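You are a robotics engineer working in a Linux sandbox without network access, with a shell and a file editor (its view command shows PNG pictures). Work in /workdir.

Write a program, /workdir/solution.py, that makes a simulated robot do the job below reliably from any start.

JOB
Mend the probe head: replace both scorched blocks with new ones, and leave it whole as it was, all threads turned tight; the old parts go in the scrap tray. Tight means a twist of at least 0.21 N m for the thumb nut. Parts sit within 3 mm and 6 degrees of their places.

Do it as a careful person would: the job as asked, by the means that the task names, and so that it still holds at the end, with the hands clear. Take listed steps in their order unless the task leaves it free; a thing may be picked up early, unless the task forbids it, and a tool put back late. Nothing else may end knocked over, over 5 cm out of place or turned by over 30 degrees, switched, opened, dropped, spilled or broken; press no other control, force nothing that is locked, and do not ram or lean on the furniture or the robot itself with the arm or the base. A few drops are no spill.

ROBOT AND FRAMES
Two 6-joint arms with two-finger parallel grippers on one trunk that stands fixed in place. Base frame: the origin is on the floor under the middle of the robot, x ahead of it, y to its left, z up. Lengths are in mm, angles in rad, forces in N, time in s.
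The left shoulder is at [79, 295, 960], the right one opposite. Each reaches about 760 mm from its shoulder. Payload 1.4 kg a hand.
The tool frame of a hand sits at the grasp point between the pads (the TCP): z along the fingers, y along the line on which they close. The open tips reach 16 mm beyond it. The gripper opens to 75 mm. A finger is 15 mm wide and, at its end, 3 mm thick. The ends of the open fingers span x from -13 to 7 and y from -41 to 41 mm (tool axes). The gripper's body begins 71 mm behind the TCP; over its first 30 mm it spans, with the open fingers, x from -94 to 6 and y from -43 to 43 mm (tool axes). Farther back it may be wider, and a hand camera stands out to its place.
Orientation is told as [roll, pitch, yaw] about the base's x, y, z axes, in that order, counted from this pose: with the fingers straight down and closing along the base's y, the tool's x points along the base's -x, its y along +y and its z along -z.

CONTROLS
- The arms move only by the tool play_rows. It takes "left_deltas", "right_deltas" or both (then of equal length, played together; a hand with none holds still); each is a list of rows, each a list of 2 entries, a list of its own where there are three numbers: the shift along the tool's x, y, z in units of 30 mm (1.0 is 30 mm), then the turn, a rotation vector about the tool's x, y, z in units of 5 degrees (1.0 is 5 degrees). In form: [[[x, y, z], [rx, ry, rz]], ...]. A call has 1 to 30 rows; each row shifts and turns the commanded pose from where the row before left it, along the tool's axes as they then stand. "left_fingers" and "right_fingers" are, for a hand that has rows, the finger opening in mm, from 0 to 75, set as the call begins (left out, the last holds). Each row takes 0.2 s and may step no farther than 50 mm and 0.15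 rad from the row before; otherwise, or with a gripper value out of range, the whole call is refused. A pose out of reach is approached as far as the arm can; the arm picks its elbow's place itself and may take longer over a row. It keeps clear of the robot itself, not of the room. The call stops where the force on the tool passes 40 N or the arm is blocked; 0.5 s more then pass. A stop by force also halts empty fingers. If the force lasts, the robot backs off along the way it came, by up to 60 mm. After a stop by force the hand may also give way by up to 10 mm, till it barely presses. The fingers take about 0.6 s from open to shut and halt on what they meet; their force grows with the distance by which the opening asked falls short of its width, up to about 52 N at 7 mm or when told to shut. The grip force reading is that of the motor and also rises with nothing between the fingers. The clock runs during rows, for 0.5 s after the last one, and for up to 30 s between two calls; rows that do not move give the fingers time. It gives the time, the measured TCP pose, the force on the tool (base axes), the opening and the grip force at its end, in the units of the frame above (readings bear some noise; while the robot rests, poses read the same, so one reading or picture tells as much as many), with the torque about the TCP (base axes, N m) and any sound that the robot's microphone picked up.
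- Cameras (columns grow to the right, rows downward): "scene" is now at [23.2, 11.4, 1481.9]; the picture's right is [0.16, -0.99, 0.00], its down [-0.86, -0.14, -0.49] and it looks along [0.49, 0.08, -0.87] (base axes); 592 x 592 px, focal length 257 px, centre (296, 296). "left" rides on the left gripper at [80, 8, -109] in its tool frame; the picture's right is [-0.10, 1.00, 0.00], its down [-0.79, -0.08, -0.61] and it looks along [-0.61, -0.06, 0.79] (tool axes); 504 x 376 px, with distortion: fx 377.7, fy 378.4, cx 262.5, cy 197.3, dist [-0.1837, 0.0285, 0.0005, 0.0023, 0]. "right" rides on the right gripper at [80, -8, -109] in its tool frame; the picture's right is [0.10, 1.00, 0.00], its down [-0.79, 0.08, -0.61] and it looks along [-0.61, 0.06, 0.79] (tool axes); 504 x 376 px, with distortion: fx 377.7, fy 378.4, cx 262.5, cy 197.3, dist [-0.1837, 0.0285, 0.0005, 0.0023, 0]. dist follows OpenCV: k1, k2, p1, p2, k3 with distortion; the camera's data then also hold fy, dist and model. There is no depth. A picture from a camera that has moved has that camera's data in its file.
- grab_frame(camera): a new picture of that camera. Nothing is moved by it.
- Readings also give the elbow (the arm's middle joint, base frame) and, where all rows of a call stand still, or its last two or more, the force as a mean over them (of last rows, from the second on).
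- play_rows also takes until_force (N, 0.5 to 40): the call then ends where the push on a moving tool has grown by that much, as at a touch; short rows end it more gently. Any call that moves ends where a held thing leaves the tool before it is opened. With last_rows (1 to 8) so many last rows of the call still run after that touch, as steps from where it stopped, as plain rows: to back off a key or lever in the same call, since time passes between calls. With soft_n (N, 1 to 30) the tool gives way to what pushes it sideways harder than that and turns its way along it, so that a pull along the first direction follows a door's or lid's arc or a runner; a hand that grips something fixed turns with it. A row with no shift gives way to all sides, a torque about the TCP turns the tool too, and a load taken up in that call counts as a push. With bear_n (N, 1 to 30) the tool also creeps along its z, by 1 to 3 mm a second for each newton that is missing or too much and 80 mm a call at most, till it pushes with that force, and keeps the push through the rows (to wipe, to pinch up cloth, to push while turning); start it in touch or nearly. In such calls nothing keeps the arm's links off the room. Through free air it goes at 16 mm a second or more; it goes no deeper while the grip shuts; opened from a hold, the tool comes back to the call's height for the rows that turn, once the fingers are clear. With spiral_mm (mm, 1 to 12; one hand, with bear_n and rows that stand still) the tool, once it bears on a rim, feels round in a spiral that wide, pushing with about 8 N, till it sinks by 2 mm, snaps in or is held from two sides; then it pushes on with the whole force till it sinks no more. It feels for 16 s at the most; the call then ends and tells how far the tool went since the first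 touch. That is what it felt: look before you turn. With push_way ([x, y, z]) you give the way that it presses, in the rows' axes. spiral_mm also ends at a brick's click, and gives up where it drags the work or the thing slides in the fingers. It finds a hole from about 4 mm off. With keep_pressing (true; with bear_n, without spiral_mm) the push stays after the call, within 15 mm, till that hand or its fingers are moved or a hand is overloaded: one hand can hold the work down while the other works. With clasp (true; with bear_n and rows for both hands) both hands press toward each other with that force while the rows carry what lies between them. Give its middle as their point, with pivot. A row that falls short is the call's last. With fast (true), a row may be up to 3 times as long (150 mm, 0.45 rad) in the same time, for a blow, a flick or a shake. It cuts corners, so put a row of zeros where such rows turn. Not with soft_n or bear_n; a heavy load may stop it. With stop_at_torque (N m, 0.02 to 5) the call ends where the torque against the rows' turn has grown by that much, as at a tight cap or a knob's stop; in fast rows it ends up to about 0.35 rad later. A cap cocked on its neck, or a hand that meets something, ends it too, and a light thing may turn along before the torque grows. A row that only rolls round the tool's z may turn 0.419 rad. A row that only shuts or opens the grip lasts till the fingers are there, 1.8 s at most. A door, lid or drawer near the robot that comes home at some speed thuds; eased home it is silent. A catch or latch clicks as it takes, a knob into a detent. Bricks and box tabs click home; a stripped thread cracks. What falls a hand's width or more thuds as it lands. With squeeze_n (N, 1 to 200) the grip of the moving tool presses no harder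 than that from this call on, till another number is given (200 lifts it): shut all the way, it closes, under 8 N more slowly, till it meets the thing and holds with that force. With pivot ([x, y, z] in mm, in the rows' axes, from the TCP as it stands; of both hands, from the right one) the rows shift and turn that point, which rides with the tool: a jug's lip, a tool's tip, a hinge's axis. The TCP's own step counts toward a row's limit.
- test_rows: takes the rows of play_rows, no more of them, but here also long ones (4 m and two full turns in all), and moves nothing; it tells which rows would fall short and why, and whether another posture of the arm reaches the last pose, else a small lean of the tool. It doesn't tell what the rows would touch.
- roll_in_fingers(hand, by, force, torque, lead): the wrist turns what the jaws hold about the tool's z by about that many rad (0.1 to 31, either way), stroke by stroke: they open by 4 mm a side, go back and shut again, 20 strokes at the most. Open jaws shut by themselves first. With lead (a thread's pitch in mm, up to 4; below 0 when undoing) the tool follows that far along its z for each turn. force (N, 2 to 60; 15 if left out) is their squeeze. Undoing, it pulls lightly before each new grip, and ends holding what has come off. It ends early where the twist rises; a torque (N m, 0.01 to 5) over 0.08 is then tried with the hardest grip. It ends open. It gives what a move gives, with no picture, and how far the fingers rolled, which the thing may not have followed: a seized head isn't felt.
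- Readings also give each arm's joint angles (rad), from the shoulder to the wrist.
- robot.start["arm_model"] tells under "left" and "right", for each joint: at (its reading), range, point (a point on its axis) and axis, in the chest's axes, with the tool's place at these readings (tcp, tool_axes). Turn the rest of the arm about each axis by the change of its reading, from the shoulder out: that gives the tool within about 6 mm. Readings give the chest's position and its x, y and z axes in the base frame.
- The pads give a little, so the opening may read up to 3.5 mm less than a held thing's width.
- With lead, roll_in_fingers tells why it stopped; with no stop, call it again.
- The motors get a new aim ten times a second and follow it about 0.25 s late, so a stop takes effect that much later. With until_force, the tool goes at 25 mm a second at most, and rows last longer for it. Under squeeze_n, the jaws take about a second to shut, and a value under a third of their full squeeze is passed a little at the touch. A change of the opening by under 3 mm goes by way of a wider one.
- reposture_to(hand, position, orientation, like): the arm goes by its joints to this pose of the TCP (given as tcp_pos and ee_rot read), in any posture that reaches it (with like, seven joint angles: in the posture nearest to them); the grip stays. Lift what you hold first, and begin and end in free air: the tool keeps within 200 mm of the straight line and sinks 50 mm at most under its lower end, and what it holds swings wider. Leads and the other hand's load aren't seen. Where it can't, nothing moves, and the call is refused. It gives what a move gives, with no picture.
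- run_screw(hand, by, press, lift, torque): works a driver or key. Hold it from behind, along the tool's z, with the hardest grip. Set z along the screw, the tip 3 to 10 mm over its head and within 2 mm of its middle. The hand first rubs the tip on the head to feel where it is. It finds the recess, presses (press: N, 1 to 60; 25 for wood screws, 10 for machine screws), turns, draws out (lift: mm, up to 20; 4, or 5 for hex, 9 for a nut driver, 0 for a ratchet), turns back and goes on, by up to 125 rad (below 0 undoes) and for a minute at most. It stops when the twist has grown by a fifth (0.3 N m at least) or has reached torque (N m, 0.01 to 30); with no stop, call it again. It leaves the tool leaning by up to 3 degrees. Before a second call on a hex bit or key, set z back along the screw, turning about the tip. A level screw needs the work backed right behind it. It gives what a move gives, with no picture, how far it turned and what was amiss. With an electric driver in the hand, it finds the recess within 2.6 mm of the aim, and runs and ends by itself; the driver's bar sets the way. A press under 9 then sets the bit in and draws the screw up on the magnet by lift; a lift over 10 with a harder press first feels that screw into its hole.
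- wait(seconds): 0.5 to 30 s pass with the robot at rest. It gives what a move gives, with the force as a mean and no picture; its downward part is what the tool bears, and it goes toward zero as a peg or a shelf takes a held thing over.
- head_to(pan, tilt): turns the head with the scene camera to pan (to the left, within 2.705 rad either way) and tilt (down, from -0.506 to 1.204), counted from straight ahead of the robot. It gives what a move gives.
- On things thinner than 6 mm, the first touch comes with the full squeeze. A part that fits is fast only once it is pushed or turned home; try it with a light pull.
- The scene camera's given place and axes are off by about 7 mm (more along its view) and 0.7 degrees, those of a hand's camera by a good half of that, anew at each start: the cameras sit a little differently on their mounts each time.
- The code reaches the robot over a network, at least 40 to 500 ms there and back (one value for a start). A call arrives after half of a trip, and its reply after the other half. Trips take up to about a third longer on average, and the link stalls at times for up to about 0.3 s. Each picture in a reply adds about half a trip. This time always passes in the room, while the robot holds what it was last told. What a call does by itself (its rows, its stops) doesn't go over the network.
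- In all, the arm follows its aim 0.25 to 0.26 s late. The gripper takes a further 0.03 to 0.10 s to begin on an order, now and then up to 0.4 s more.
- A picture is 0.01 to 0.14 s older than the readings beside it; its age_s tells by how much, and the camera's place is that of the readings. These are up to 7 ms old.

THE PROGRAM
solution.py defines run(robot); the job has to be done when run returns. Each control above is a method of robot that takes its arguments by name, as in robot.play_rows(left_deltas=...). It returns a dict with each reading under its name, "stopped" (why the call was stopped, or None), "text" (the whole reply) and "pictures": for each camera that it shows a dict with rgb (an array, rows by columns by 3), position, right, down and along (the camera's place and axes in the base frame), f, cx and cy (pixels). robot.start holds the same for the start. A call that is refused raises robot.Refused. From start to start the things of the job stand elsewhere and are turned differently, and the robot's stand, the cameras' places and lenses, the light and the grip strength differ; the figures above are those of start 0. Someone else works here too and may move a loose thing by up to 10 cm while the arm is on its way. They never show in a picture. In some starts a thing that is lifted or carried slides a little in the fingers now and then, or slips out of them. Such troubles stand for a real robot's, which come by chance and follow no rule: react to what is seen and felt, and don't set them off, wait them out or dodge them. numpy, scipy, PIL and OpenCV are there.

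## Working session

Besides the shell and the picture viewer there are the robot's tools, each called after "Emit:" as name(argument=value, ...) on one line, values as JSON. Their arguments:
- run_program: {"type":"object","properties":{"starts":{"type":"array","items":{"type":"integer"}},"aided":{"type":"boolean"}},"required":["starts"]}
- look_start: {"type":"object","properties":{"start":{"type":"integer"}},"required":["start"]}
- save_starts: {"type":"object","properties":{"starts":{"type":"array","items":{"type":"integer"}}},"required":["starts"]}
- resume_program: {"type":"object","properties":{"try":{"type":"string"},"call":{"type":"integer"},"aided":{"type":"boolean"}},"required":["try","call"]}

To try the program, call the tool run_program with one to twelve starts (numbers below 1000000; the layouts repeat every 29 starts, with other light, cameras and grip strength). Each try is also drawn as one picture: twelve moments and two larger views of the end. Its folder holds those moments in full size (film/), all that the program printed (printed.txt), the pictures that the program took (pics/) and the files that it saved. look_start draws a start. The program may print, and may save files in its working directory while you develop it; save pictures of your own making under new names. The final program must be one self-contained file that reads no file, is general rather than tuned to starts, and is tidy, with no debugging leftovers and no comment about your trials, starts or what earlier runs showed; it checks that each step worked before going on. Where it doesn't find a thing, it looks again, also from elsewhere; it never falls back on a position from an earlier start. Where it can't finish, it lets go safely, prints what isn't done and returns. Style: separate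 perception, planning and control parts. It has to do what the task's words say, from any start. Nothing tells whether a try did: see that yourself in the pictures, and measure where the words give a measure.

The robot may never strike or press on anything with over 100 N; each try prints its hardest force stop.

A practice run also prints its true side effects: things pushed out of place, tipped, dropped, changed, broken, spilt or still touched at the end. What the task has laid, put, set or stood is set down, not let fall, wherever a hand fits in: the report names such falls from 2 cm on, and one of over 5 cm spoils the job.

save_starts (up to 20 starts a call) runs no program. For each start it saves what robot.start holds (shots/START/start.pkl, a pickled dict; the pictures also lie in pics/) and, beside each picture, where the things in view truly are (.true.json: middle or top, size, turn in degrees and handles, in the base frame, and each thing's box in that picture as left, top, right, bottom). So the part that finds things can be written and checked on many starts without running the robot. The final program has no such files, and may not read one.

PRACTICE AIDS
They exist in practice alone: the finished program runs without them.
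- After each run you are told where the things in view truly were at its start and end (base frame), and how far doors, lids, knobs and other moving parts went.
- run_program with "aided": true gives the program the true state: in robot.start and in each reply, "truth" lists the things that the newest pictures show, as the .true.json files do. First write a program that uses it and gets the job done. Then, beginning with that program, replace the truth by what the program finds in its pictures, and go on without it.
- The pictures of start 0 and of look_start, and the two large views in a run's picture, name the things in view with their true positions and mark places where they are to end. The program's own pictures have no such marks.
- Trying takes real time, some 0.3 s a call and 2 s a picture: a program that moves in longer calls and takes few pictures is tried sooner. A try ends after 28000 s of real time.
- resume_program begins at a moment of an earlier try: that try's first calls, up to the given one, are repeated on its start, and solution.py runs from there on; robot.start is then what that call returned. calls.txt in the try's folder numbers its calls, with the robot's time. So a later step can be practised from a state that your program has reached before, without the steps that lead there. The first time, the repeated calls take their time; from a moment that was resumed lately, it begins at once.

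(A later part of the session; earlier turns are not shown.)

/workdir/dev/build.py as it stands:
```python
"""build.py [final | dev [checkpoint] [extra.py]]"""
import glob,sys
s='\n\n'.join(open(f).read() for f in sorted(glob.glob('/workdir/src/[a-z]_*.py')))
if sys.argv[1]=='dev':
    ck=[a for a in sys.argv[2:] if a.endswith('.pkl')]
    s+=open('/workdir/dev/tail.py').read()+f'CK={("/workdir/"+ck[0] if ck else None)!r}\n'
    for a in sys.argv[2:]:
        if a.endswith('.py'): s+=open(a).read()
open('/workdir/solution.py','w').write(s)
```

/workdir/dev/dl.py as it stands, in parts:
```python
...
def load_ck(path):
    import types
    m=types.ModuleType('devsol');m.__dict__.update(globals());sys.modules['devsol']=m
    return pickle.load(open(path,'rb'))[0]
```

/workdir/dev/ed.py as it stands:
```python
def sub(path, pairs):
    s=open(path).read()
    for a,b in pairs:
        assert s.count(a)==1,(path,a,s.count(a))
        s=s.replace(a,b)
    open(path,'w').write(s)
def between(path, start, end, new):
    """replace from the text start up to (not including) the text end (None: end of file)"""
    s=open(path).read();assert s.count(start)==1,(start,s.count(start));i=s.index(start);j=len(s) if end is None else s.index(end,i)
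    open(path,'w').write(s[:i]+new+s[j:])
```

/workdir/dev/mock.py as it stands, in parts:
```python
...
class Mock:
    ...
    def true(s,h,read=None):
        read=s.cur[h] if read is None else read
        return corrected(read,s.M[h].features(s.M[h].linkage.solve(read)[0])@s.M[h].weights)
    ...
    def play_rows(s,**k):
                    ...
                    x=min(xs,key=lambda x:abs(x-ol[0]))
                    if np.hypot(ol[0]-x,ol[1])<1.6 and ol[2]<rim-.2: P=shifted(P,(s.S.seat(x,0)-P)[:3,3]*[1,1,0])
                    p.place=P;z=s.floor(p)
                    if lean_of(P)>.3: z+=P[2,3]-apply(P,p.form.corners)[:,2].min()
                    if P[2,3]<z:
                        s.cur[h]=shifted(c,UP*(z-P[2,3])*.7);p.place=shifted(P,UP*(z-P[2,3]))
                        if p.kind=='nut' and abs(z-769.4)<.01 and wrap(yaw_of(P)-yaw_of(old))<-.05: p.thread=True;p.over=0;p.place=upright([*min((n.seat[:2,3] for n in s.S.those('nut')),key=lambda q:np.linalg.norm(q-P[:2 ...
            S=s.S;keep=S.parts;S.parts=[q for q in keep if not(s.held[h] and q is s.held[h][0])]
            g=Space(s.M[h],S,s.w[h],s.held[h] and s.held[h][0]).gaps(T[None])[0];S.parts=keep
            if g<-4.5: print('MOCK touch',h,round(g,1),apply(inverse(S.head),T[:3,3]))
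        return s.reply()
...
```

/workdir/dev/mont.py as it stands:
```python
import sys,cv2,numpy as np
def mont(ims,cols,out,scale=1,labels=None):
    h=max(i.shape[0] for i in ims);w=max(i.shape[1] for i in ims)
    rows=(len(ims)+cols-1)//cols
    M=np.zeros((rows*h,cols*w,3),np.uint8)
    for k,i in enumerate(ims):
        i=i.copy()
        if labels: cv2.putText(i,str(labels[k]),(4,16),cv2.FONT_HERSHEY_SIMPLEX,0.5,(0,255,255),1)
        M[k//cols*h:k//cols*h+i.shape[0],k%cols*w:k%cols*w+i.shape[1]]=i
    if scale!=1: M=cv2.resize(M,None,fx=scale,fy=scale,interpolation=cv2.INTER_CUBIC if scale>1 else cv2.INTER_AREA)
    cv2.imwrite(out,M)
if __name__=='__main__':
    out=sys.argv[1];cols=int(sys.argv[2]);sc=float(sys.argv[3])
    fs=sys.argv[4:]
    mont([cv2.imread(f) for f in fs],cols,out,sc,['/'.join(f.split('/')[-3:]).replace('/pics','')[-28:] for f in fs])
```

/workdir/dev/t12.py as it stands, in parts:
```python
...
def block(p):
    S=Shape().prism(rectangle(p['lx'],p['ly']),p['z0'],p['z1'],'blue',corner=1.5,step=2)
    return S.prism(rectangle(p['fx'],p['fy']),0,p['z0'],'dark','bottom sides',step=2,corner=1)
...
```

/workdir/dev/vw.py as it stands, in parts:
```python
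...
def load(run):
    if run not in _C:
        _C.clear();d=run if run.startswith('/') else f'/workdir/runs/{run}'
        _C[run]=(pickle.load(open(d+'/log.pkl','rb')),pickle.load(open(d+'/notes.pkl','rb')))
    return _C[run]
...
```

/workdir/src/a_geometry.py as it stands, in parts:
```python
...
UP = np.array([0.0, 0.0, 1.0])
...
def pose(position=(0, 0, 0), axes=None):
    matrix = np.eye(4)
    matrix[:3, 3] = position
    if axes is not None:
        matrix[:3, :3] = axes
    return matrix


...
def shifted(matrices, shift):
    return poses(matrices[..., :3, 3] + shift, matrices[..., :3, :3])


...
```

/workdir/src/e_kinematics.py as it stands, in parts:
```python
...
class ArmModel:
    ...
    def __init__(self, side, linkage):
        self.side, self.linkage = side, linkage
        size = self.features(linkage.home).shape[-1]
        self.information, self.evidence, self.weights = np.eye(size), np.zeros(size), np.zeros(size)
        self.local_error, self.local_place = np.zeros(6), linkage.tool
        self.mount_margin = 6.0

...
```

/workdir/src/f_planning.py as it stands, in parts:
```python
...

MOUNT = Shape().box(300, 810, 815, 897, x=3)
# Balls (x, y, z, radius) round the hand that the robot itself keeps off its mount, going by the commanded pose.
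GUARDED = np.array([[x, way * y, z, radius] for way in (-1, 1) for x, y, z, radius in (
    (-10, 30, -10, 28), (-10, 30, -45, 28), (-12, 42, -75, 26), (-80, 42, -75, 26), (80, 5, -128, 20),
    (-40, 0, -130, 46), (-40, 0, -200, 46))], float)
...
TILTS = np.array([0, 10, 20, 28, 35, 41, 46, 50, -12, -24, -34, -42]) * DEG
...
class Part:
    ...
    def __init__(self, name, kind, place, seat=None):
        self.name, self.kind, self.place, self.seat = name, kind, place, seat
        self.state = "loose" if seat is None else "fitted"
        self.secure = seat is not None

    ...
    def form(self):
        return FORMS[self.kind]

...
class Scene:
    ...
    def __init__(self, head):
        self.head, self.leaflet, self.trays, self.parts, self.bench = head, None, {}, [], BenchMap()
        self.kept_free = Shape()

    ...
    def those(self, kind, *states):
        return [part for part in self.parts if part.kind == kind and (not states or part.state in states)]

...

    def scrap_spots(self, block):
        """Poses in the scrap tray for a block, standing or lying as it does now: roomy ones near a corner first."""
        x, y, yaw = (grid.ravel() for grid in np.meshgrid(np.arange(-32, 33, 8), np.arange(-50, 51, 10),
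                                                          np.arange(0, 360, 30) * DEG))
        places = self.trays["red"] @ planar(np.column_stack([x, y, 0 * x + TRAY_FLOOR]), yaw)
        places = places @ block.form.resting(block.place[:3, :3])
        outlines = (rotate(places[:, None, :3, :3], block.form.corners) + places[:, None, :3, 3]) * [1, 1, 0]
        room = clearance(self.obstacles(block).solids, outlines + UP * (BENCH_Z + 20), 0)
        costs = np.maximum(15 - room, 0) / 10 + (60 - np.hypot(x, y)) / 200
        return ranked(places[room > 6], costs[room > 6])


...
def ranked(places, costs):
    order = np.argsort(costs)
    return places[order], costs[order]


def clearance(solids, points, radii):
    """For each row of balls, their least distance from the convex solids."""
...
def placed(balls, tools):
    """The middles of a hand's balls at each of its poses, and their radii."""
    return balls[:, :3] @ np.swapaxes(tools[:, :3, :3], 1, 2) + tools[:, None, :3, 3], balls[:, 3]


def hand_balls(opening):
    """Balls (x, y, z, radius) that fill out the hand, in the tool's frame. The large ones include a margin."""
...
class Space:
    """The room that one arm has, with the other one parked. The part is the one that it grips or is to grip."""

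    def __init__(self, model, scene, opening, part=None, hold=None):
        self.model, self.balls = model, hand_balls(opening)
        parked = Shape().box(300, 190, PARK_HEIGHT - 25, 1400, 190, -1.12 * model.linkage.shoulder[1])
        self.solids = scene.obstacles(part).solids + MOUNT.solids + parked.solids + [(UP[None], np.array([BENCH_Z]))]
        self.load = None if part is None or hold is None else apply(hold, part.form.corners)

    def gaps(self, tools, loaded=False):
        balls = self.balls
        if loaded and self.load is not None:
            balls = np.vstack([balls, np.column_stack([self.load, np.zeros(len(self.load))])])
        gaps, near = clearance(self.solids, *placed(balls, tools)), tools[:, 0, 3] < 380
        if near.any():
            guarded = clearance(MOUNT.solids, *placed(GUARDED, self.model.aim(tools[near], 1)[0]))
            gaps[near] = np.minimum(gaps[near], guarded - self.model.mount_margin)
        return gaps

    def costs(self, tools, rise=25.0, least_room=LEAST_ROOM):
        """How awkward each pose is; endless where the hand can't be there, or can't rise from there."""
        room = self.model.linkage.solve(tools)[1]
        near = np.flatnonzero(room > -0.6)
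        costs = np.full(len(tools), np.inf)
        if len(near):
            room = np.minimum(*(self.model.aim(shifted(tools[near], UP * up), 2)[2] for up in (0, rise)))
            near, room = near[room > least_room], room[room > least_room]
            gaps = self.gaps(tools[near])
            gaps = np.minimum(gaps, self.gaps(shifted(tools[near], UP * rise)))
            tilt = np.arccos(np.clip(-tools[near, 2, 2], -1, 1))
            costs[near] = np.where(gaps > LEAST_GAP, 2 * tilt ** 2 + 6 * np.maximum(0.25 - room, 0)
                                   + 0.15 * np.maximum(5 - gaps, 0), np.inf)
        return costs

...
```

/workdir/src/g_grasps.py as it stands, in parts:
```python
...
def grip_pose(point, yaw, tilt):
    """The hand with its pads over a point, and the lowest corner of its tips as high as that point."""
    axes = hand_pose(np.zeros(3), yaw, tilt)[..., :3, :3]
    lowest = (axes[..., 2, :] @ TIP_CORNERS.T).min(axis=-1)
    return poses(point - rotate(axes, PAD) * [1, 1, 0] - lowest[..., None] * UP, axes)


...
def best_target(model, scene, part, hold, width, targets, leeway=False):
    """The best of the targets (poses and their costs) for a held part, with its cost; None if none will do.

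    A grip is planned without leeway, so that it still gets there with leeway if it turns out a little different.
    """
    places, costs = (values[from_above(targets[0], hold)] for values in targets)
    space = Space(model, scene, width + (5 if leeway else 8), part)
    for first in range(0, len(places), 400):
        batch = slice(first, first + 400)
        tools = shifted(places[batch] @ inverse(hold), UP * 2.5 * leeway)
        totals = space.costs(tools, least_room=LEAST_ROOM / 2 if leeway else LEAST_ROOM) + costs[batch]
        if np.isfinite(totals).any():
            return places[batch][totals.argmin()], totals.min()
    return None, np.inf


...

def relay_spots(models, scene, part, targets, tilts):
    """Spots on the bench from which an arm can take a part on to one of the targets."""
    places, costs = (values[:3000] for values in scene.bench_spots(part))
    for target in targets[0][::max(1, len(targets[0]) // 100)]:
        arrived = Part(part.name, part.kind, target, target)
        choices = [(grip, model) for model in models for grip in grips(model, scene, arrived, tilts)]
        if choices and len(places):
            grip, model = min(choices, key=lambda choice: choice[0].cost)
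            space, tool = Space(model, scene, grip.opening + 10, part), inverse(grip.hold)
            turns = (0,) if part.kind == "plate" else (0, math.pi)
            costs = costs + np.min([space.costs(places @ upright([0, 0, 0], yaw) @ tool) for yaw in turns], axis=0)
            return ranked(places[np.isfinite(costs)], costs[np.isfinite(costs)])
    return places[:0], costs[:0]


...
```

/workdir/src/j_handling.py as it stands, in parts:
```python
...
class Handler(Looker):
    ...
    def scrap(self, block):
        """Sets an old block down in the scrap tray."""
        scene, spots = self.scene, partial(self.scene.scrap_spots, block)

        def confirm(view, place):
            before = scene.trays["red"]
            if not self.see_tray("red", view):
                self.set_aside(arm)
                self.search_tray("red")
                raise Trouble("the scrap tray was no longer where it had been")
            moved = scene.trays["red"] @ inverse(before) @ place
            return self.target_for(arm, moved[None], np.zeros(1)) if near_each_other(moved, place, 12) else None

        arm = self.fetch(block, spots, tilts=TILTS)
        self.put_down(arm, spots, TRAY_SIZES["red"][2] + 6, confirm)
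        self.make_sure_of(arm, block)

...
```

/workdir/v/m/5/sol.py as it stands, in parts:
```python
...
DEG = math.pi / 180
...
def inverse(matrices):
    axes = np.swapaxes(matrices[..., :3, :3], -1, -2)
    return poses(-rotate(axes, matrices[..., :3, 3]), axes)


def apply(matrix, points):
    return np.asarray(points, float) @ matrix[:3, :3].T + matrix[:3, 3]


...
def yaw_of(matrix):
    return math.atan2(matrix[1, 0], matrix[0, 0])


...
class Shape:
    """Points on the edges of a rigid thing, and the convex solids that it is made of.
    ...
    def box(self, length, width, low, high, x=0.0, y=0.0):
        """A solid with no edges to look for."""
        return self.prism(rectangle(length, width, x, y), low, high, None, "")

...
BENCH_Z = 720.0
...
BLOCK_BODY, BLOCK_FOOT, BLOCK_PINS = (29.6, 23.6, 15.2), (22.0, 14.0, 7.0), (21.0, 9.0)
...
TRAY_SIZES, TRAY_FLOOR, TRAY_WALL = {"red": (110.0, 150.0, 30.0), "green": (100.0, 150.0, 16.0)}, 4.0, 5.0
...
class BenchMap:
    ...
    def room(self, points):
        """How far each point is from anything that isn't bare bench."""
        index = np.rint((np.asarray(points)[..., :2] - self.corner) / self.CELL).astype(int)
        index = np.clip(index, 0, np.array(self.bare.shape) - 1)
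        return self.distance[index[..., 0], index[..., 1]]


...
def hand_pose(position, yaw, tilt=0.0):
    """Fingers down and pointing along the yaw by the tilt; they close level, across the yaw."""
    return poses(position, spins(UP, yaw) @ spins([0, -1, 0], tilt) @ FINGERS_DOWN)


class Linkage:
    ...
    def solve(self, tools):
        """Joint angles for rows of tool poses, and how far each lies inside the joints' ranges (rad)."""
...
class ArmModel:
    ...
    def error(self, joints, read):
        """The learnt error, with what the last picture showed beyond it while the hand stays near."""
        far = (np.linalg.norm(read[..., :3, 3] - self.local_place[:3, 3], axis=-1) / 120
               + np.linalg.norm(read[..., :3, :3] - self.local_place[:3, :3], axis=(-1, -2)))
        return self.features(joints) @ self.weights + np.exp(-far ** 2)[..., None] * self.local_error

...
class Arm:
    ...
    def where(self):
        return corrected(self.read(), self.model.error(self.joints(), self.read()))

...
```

```bash
cd /workdir; ln -sfn ../v/m runs/m; grep -n "STEP\|TROUBLE" v/m/22/trace.txt | sed -n 5,24p; a=$(grep -n "STEP scrap the block from socket 3" v/m/22/trace.txt | head -1 | cut -d: -f1); dev/tv m/22 $((a-22)) $((a+50)) | sed -E 's/ lag.* w / w /' | cut -c1-150
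```

```text
172:STEP find the scorched blocks from call 175 t 309.8
175:STEP scrap the block from socket 1 from call 178 t 312.7
199:STEP scrap the block from socket 3 from call 200 t 336.5
210:TROUBLE there is no place to set the block from socket 3 down
212:STEP set the block from socket 3 down from call 211 t 354.0
225:STEP scrap the block from socket 3 from call 223 t 366.8
226:TROUBLE there is no free way for the right hand
228:STEP scrap the block from socket 3 from call 224 t 368.5
238:TROUBLE there is no place to set the block from socket 3 down
239:STEP set the block from socket 3 down from call 233 t 384.2
253:STEP scrap the block from socket 3 from call 246 t 400.7
262:TROUBLE there is no place to set the block from socket 3 down
263:STEP set the block from socket 3 down from call 254 t 408.7
276:STEP scrap the block from socket 3 from call 266 t 419.5
285:TROUBLE there is no place to set the block from socket 3 down
286:STEP set the block from socket 3 down from call 274 t 427.5
299:STEP find the spare blocks from call 286 t 438.3
304:STEP fit the spare block 2 from call 290 t 448.3
335:STEP fit the spare block 1 from call 319 t 477.6
389:STEP put the guard plate back from call 371 t 536.0
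[181] LOOK r make_sure_of<pick<fetch<scrap fixed=True [0.3 -0.4 0] [0.01 0.02 -0.01] tilt 0
[182] r move<take f=36 tcp [-56 0 65.5] w 35.6 
[183] r take<pick tcp [-56.3 -0.5 36.1] w 35.6 
[184] r set_fingers<take f=0 tcp [-56.3 -0.5 36.1] w 22.6 
[185] r take<pick tcp [-56.1 -0.1 60] w 22.6 load [-56.8 -0.1 31.8] 
[186] r travel<put_down tcp [-223.8 -46.2 68.1] w 22.6 load [-224.4 -45.8 40] 
[188] LOOK r look_with_load<put_down<scrap fixed=True [0.4 -0.9 -0.3] [-0.1 -0.11 -0.04] tilt 0
 hold (array([-0.2, 0.1, 0.5]), array([0 , 0.2, 0])) 
 tray red [-1 0.9] -0.2
[189] r move<put_down tcp [-224.8 -46.5 39.6] w 22.6 load [-225.6 -45.9 11] 
[190] r sink<put_down tcp [-224.8 -46.6 35.6] w 22.6 load [-225.6 -45.9 7] 
[191] r sink<put_down tcp [-224.8 -46.6 33.6] w 22.6 load [-225.6 -45.9 5] 
[192] r sink<put_down tcp [-224.8 -46.6 32.1] w 22.6 load [-225.6 -46 3.5] 
[193] r sink<put_down tcp [-224.8 -46.7 31.5] w 22.6 load [-225.6 -46 2.9] 
[194] r sink<put_down tcp [-224.8 -46.7 31.1] w 22.6 load [-225.6 -46 2.5] 
[195] r sink<put_down tcp [-224.8 -46.7 30.7] w 22.6 load [-225.6 -46 2.1] 
[196] r let_go<put_down tcp [-224.8 -46.7 31.3] w 22.6 
[197] r set_fingers<let_go f=32 tcp [-224.9 -46.7 29.1] w 31.6 
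[198] r let_go<put_down tcp [-224.8 -46.2 59] w 31.6 
[200] LOOK r make_sure_of<scrap fixed=False [0 0 0] [0 0 0] tilt 0
 tray red [0 0.1] -0.0
 see block from socket 1 True [0.1 0 0] 0.2 dz 0.5
STEP scrap the block from socket 3 from call 200 t 336.5
[201] r travel<pick f=36 tcp [31.9 0 71.1] w 35.6 
[203] LOOK r make_sure_of<pick<fetch<scrap fixed=True [-0.2 -0.4 -0.1] [0.06 0.16 -0.05] tilt 34
[204] r move<take f=36 tcp [24.1 0 65] w 35.6 
[205] r take<pick tcp [23.6 -0.4 35.6] w 35.6 
[206] r set_fingers<take f=0 tcp [23.6 -0.4 35.6] w 22.6 
[207] r take<pick tcp [24 -0.1 59.6] w 22.6 load [19.4 -0.1 31.9] 
[208] r travel<put_down tcp [-227.6 -94.7 67.6] w 22.6 load [-232 -96 40] 
[210] LOOK r look_with_load<put_down<scrap fixed=False [0 0 0] [0 0 0] tilt 34
 hold (array([-0.4, 0 , 0.5]), array([0 , 0 , -0.1])) 
 tray red [-0.3 0.4] 0.0
TROUBLE there is no place to set the block from socket 3 down
[211] r come_clear tcp [-227.4 -94.2 92.4] w 22.6 load [-231.8 -95.5 64.1] 
STEP set the block from socket 3 down from call 211 t 354.0
[212] r travel<put_down tcp [-265.4 59.9 46.3] w 22.6 load [-270 60 18] 
[214] LOOK r look_with_load<put_down<set_aside fixed=False [0 0 0] [0 0 0] tilt 34
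 hold (array([-0.4, 0 , 0.5]), array([0.1, 0 , -0.1])) 
[215] r move<put_down tcp [-265.5 60 35.3] w 22.6 load [-270 60.1 7] 
[216] r sink<put_down tcp [-265.5 60 31.3] w 22.6 load [-270 60 3] 
[217] r sink<put_down tcp [-265.5 60 29.3] w 22.6 load [-270 60 1] 
[218] r sink<put_down tcp [-265.5 60 28.2] w 22.6 load [-270 60 -0.1] 
[219] r sink<put_down tcp [-265.5 60 27.6] w 22.6 load [-270.1 60 -0.7] 
[220] r sink<put_down tcp [-265.5 60 27.2] w 22.6 load [-270.1 60 -1.1] 
[221] r let_go<put_down tcp [-265.5 60 27.7] w 22.6 
[222] r set_fingers<let_go f=32 tcp [-265.5 59.9 25.8] w 31.6 
[223] r let_go<put_down tcp [-265.3 60.3 55.7] w 31.6 
STEP scrap the block from socket 3 from call 223 t 366.8
TROUBLE there is no free way for the right hand
[224] r come_clear tcp [-265.1 60.7 80.7] w 31.6 
STEP scrap the block from socket 3 from call 224 t 368.5
[225] r park<travel tcp [89.5 -390.1 270.1] w 31.6 
[226] l travel<pick f=42 tcp [-270.1 72.9 63.1] w 41.6 
[228] LOOK l make_sure_of<pick<fetch<scrap fixed=False [0 0 0] [0 0 0] tilt 34
 see block from socket 3 True [1.1 -1.2 0] -0.2 dz 0.6
[229] l move<take f=42 tcp [-268.4 65 57] w 41.6 
[230] l take<pick tcp [-267.5 65.4 27] w 41.6 
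[231] l settle<take tcp [-267.5 65.4 27.7] w 41.6 
[232] l set_fingers<take f=0 tcp [-267.5 65.4 27.7] w 28.6 
[233] l take<pick tcp [-268.1 65.2 46] w 28.6 load [-268.1 59.7 18.3] 
TROUBLE there is no place to set the block from socket 3 down
STEP set the block from socket 3 down from call 233 t 384.2
[234] l travel<put_down tcp [-210 138.5 45.7] w 28.6 load [-210 143.9 18] 
[236] LOOK l look_with_load<put_down<set_aside fixed=False [0 0 0] [0 0 0] tilt 34
 hold (array([-0.3, 0 , -0.1]), array([-0., 0., 0])) 
[237] l move<put_down tcp [-210 138.8 34.9] w 28.6 load [-210 144 7] 
[238] l sink<put_down tcp [-209.9 138.8 30.8] w 28.6 load [-209.9 144 2.9] 
[239] l sink<put_down tcp [-209.8 138.8 28.7] w 28.6 load [-209.8 144 0.9] 
[240] l sink<put_down tcp [-209.7 138.8 26.7] w 28.6 load [-209.7 144 -1.2] 
[241] l sink<put_down tcp [-209.7 138.8 25.7] w 28.6 load [-209.7 144 -2.2] 
[242] l sink<put_down tcp [-209.7 138.8 25.1] w 28.6 load [-209.7 144 -2.7] 
[243] l sink<put_down tcp [-209.6 138.8 24.7] w 28.6 load [-209.6 144 -3.1] 
```

```bash
cd /workdir; cat > dev/a_tmp.py <<'E'
from dl import *
J=load_ck('../v/m/22/ck_200.pkl');S=J.scene;T=S.trays['red'];print(T[:3,3],yaw_of(T)/DEG)
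b=S.those('old','fitted')[0];o=S.those('old','scrapped')[0];print(apply(inverse(T),o.place[:3,3]),(yaw_of(o.place)-yaw_of(T))/DEG)
for rem in (0,1):
 if rem: S.parts.remove(o)
 for m in J.models:
  print(m.side,'err',m.error(m.linkage.solve(hand_pose([230,100,760],0))[0],hand_pose([230,100,760],0))[:3])
  for y in range(-30,55,10):
    row=[]
    for x in range(-32,33,8):
        p=apply(T,[x,y,4+7.]);tools=grip_pose(p,(np.arange(0,360,15)*DEG)[:,None],TILTS).reshape(-1,4,4)
        c=Space(m,S,32,b).costs(tools);row.append('%3d/%.1f'%(np.isfinite(c).sum(),min(c.min(),9)) if np.isfinite(c).any() else '   .   ')
    print('%3d'%y,' '.join(row))
E
cd dev; python a_tmp.py; grep -h "scrap tray" ../shots/{5,22,1,3,13,26}/pics/*scene.true.json | head -0; python - <<'E'
import json,glob
for s in (5,22,1,3,13,26,14):
    for f in glob.glob(f'/workdir/shots/{s}/pics/*scene*true.json'):
        d=json.load(open(f));d=d if isinstance(d,list) else d.get('things',d)
        print(s,[(t['centre'],t['yaw']) for t in d if t['name']=='scrap tray' and 'centre' in t])
E
```

```text
[194.33 118.92 720.  ] 136.88999737610808
[-16.03 -29.84   4.  ] -224.8197823966858
left err [17.06  0.56  6.03]
-30    .       .       .       .       .       .       .      1/1.7    .   
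-20    .       .       .       .       .       .       .      2/1.2    .   
-10    .       .       .       .       .       .       .       .       .   
  0    .       .       .       .       .       .       .       .       .   
 10    .       .      1/1.3   2/1.3    .       .       .       .       .   
 20    .       .      1/1.6   2/1.3    .       .       .       .       .   
 30    .       .       .      1/1.8   1/1.5    .       .       .       .   
 40    .       .       .       .      1/1.5    .       .       .       .   
 50    .       .       .       .       .       .       .       .       .   
right err [-14.83  -9.23  -0.37]
-30   1/1.6    .     11/0.2    .       .      1/1.6   1/1.5   1/1.3   1/1.2
-20    .      9/0.3    .       .       .       .       .      1/1.2    .   
-10    .       .       .       .       .       .       .       .       .   
  0    .       .       .       .       .       .       .       .       .   
 10   2/1.4   2/1.4    .      2/1.0   2/1.1    .      1/1.6    .       .   
 20    .       .       .      4/1.2   1/1.5    .      1/1.5    .       .   
 30    .       .       .      2/1.1   2/1.4    .       .       .       .   
 40    .       .       .      2/1.4   1/1.5    .       .       .       .   
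 50    .       .       .       .       .       .       .       .       .   
left err [17.06  0.56  6.03]
-30    .     14/0.3   9/0.3  15/0.4  11/0.4   6/0.4   5/0.7   5/0.7   1/0.9
-20    .      7/0.3   6/0.4  13/0.4   5/0.5   2/1.0   6/0.8   5/0.7    .   
-10    .      4/0.5   4/0.4   8/0.6   4/0.9   2/1.3   5/0.8    .       .   
  0    .      5/0.8   4/0.9   7/0.7   6/0.9   3/1.2   1/1.5    .       .   
 10    .      3/0.9   1/1.1   7/1.0   2/1.1    .      1/1.6    .       .   
 20    .      1/1.1   1/1.4   4/1.3    .       .       .       .       .   
 30    .       .       .      1/1.8   1/1.5    .       .       .       .   
 40    .       .       .       .      1/1.5    .       .       .       .   
 50    .       .       .       .       .       .       .       .       .   
right err [-14.83  -9.23  -0.37]
-30   8/0.5  28/0.0  24/0.0  22/0.0   9/0.4   6/0.6   4/0.8   4/0.7   2/0.9
-20   4/0.5  21/0.0  18/0.0  10/0.4   4/0.6    .      4/0.8   4/0.7    .   
-10   3/1.0  12/0.3   2/1.0   4/0.7   3/0.9    .      4/0.8   1/1.6    .   
  0   3/1.2   4/1.1    .      4/0.7   3/0.9    .      2/1.5   1/1.7    .   
 10   2/1.4   2/1.4    .      5/0.7   3/1.1    .      2/1.5    .       .   
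 20    .       .       .      5/1.2   1/1.5    .      1/1.5    .       .   
 30    .       .       .      2/1.1   2/1.4    .       .       .       .   
 40    .       .       .      2/1.4   1/1.5    .       .       .       .   
 50    .       .       .       .       .       .       .       .       .   
5 [([198.0, 121.0, 735.0], -44.0)]
22 [([200.0, 116.0, 735.0], -43.0)]
1 [([231.0, 203.0, 735.0], -49.0)]
3 [([218.0, 151.0, 735.0], -70.0)]
13 [([259.0, 216.0, 735.0], -58.0)]
26 [([224.0, 106.0, 735.0], -50.0)]
14 [([246.0, 232.0, 735.0], -29.0)]
```

```bash
cd /workdir; cat > dev/a_tmp.py <<'E'
from ed import *
F='/workdir/src/f_planning.py'
sub(F,[('MOUNT = Shape().box(300, 810, 815, 897, x=3)\n# Balls (x, y, z, radius) round the hand that the robot itself keeps off its mount, going by the commanded pose.\n',
'MOUNT, GUARDED_ZONE = Shape().box(300, 810, 850, 897, x=3), Shape().box(300, 810, 815, 897, x=3)\n# Balls (x, y, z, radius) round the hand that the robot itself keeps out of that zone, going by the commanded pose.\n'),
('clearance(MOUNT.solids, *placed(GUARDED','clearance(GUARDED_ZONE.solids, *placed(GUARDED'),
('guarded - self.model.mount_margin)','guarded - self.margin)'),
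('''    def __init__(self, model, scene, opening, part=None, hold=None):
        self.model, self.balls = model, hand_balls(opening)
''','''    def __init__(self, model, scene, opening, part=None, hold=None, leeway=False):
        self.model, self.balls, self.margin = model, hand_balls(opening), model.mount_margin - 4 * leeway
'''),
('self.gaps(shifted(tools[near], UP * rise)))','self.gaps(shifted(tools[near], UP * 1.4 * rise)))'),
('''    def scrap_spots(self, block):
        """Poses in the scrap tray for a block, standing or lying as it does now: roomy ones near a corner first."""''','''    def tray_spots(self, block):
        """Poses in the scrap tray for a block, standing or lying as it does now; the roomiest first."""'''),
('''        costs = np.maximum(15 - room, 0) / 10 + (60 - np.hypot(x, y)) / 200
        return ranked(places[room > 6], costs[room > 6])''','''        return ranked(places[room > 6], np.maximum(15 - room[room > 6], 0) / 12)'''),
])
sub('/workdir/src/e_kinematics.py',[('mount_margin = 6.0','mount_margin = 7.0')])
sub('/workdir/src/g_grasps.py',[('(5 if leeway else 8), part)','(5 if leeway else 8), part, leeway=leeway)'),
('def relay_spots(','''def scrap_spots(models, scene, block):
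    """Spots in the scrap tray. Those for the first block leave a handy one for the second."""
    places, costs = scene.tray_spots(block)
    if len(places) and not scene.those("old", "scrapped"):
        tips = apply(places, block.form.middle) * [1, 1, 0] + UP * (BENCH_Z + TRAY_FLOOR + BLOCK_FOOT[2])
        yaws = np.arctan2(places[:, 1, 0], places[:, 0, 0])
        onward = np.min([Space(model, scene, 36, block).costs(grip_pose(tips, yaws, tilt * DEG))
                         for model in models for tilt in (0, 20, -24)], axis=0)
        apart = np.linalg.norm(tips[:, None] - tips, axis=2) > 52
        costs = costs + np.where(apart, np.minimum(onward + costs, 3), 3).min(axis=1)
    return ranked(places, costs)


def relay_spots(''')])
sub('/workdir/src/j_handling.py',[('partial(self.scene.scrap_spots, block)','partial(scrap_spots, self.models, self.scene, block)')])
E
cd dev; python a_tmp.py; cd ..; grep -n "def apply" -A4 src/a_geometry.py; grep -n "def rotate" -A4 src/a_geometry.py; sed -i 's/g=Space(s.M\[h\],S,s.w\[h\],s.held\[h\] and s.held\[h\]\[0\]).gaps(T\[None\])\[0\]/sp=Space(s.M[h],S,s.w[h],s.held[h] and s.held[h][0]);sp.margin=4.5;g=sp.gaps(T[None])[0]/' dev/mock.py
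```

```text
55:def apply(matrix, points):
56-    return np.asarray(points, float) @ matrix[:3, :3].T + matrix[:3, 3]
57-
58-
59-def turn(vector):
35:def rotate(axes, vectors):
36-    return (axes @ np.asarray(vectors, float)[..., None])[..., 0]
37-
38-
39-def spins(axis, angles):
```

```bash
cd /workdir; cat > dev/a_tmp.py <<'E'
from ed import *
sub('/workdir/src/g_grasps.py',[('''        tips = apply(places, block.form.middle) * [1, 1, 0] + UP * (BENCH_Z + TRAY_FLOOR + BLOCK_FOOT[2])
''','''        middles = (places @ pose(block.form.middle))[:, :3, 3]
        tips = middles * [1, 1, 0] + UP * (BENCH_Z + TRAY_FLOOR + BLOCK_FOOT[2])
''')])
E
cd dev; python a_tmp.py; cd ..; python dev/build.py dev; cp solution.py v/sol_a.py; cd dev; (SOL=/workdir/v/sol_a.py python mock.py 5 22 63 109 > ../v/m1.txt 2>&1 &) ; SOL=/workdir/v/sol_a.py python mock.py 34 51 80 138 > ../v/m2.txt 2>&1; sleep 25; cut -c1-250 ../v/m1.txt ../v/m2.txt | grep -v nutA | head -80
```

```text
START 5
The probe head is mended.
END t 752 calls 362 pics 60
cpu 73
START 22
The probe head is mended.
END t 752 calls 364 pics 59
cpu 72
START 63
The probe head is mended.
END t 755 calls 364 pics 60
cpu 71
START 109
The probe head is mended.
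END t 758 calls 364 pics 59
cpu 66
START 34
The probe head is mended.
END t 757 calls 365 pics 60
cpu 66
START 51
The probe head is mended.
END t 759 calls 362 pics 59
cpu 64
START 80
The probe head is mended.
END t 742 calls 359 pics 59
cpu 66
START 138
The probe head is mended.
END t 767 calls 367 pics 59
cpu 76
```

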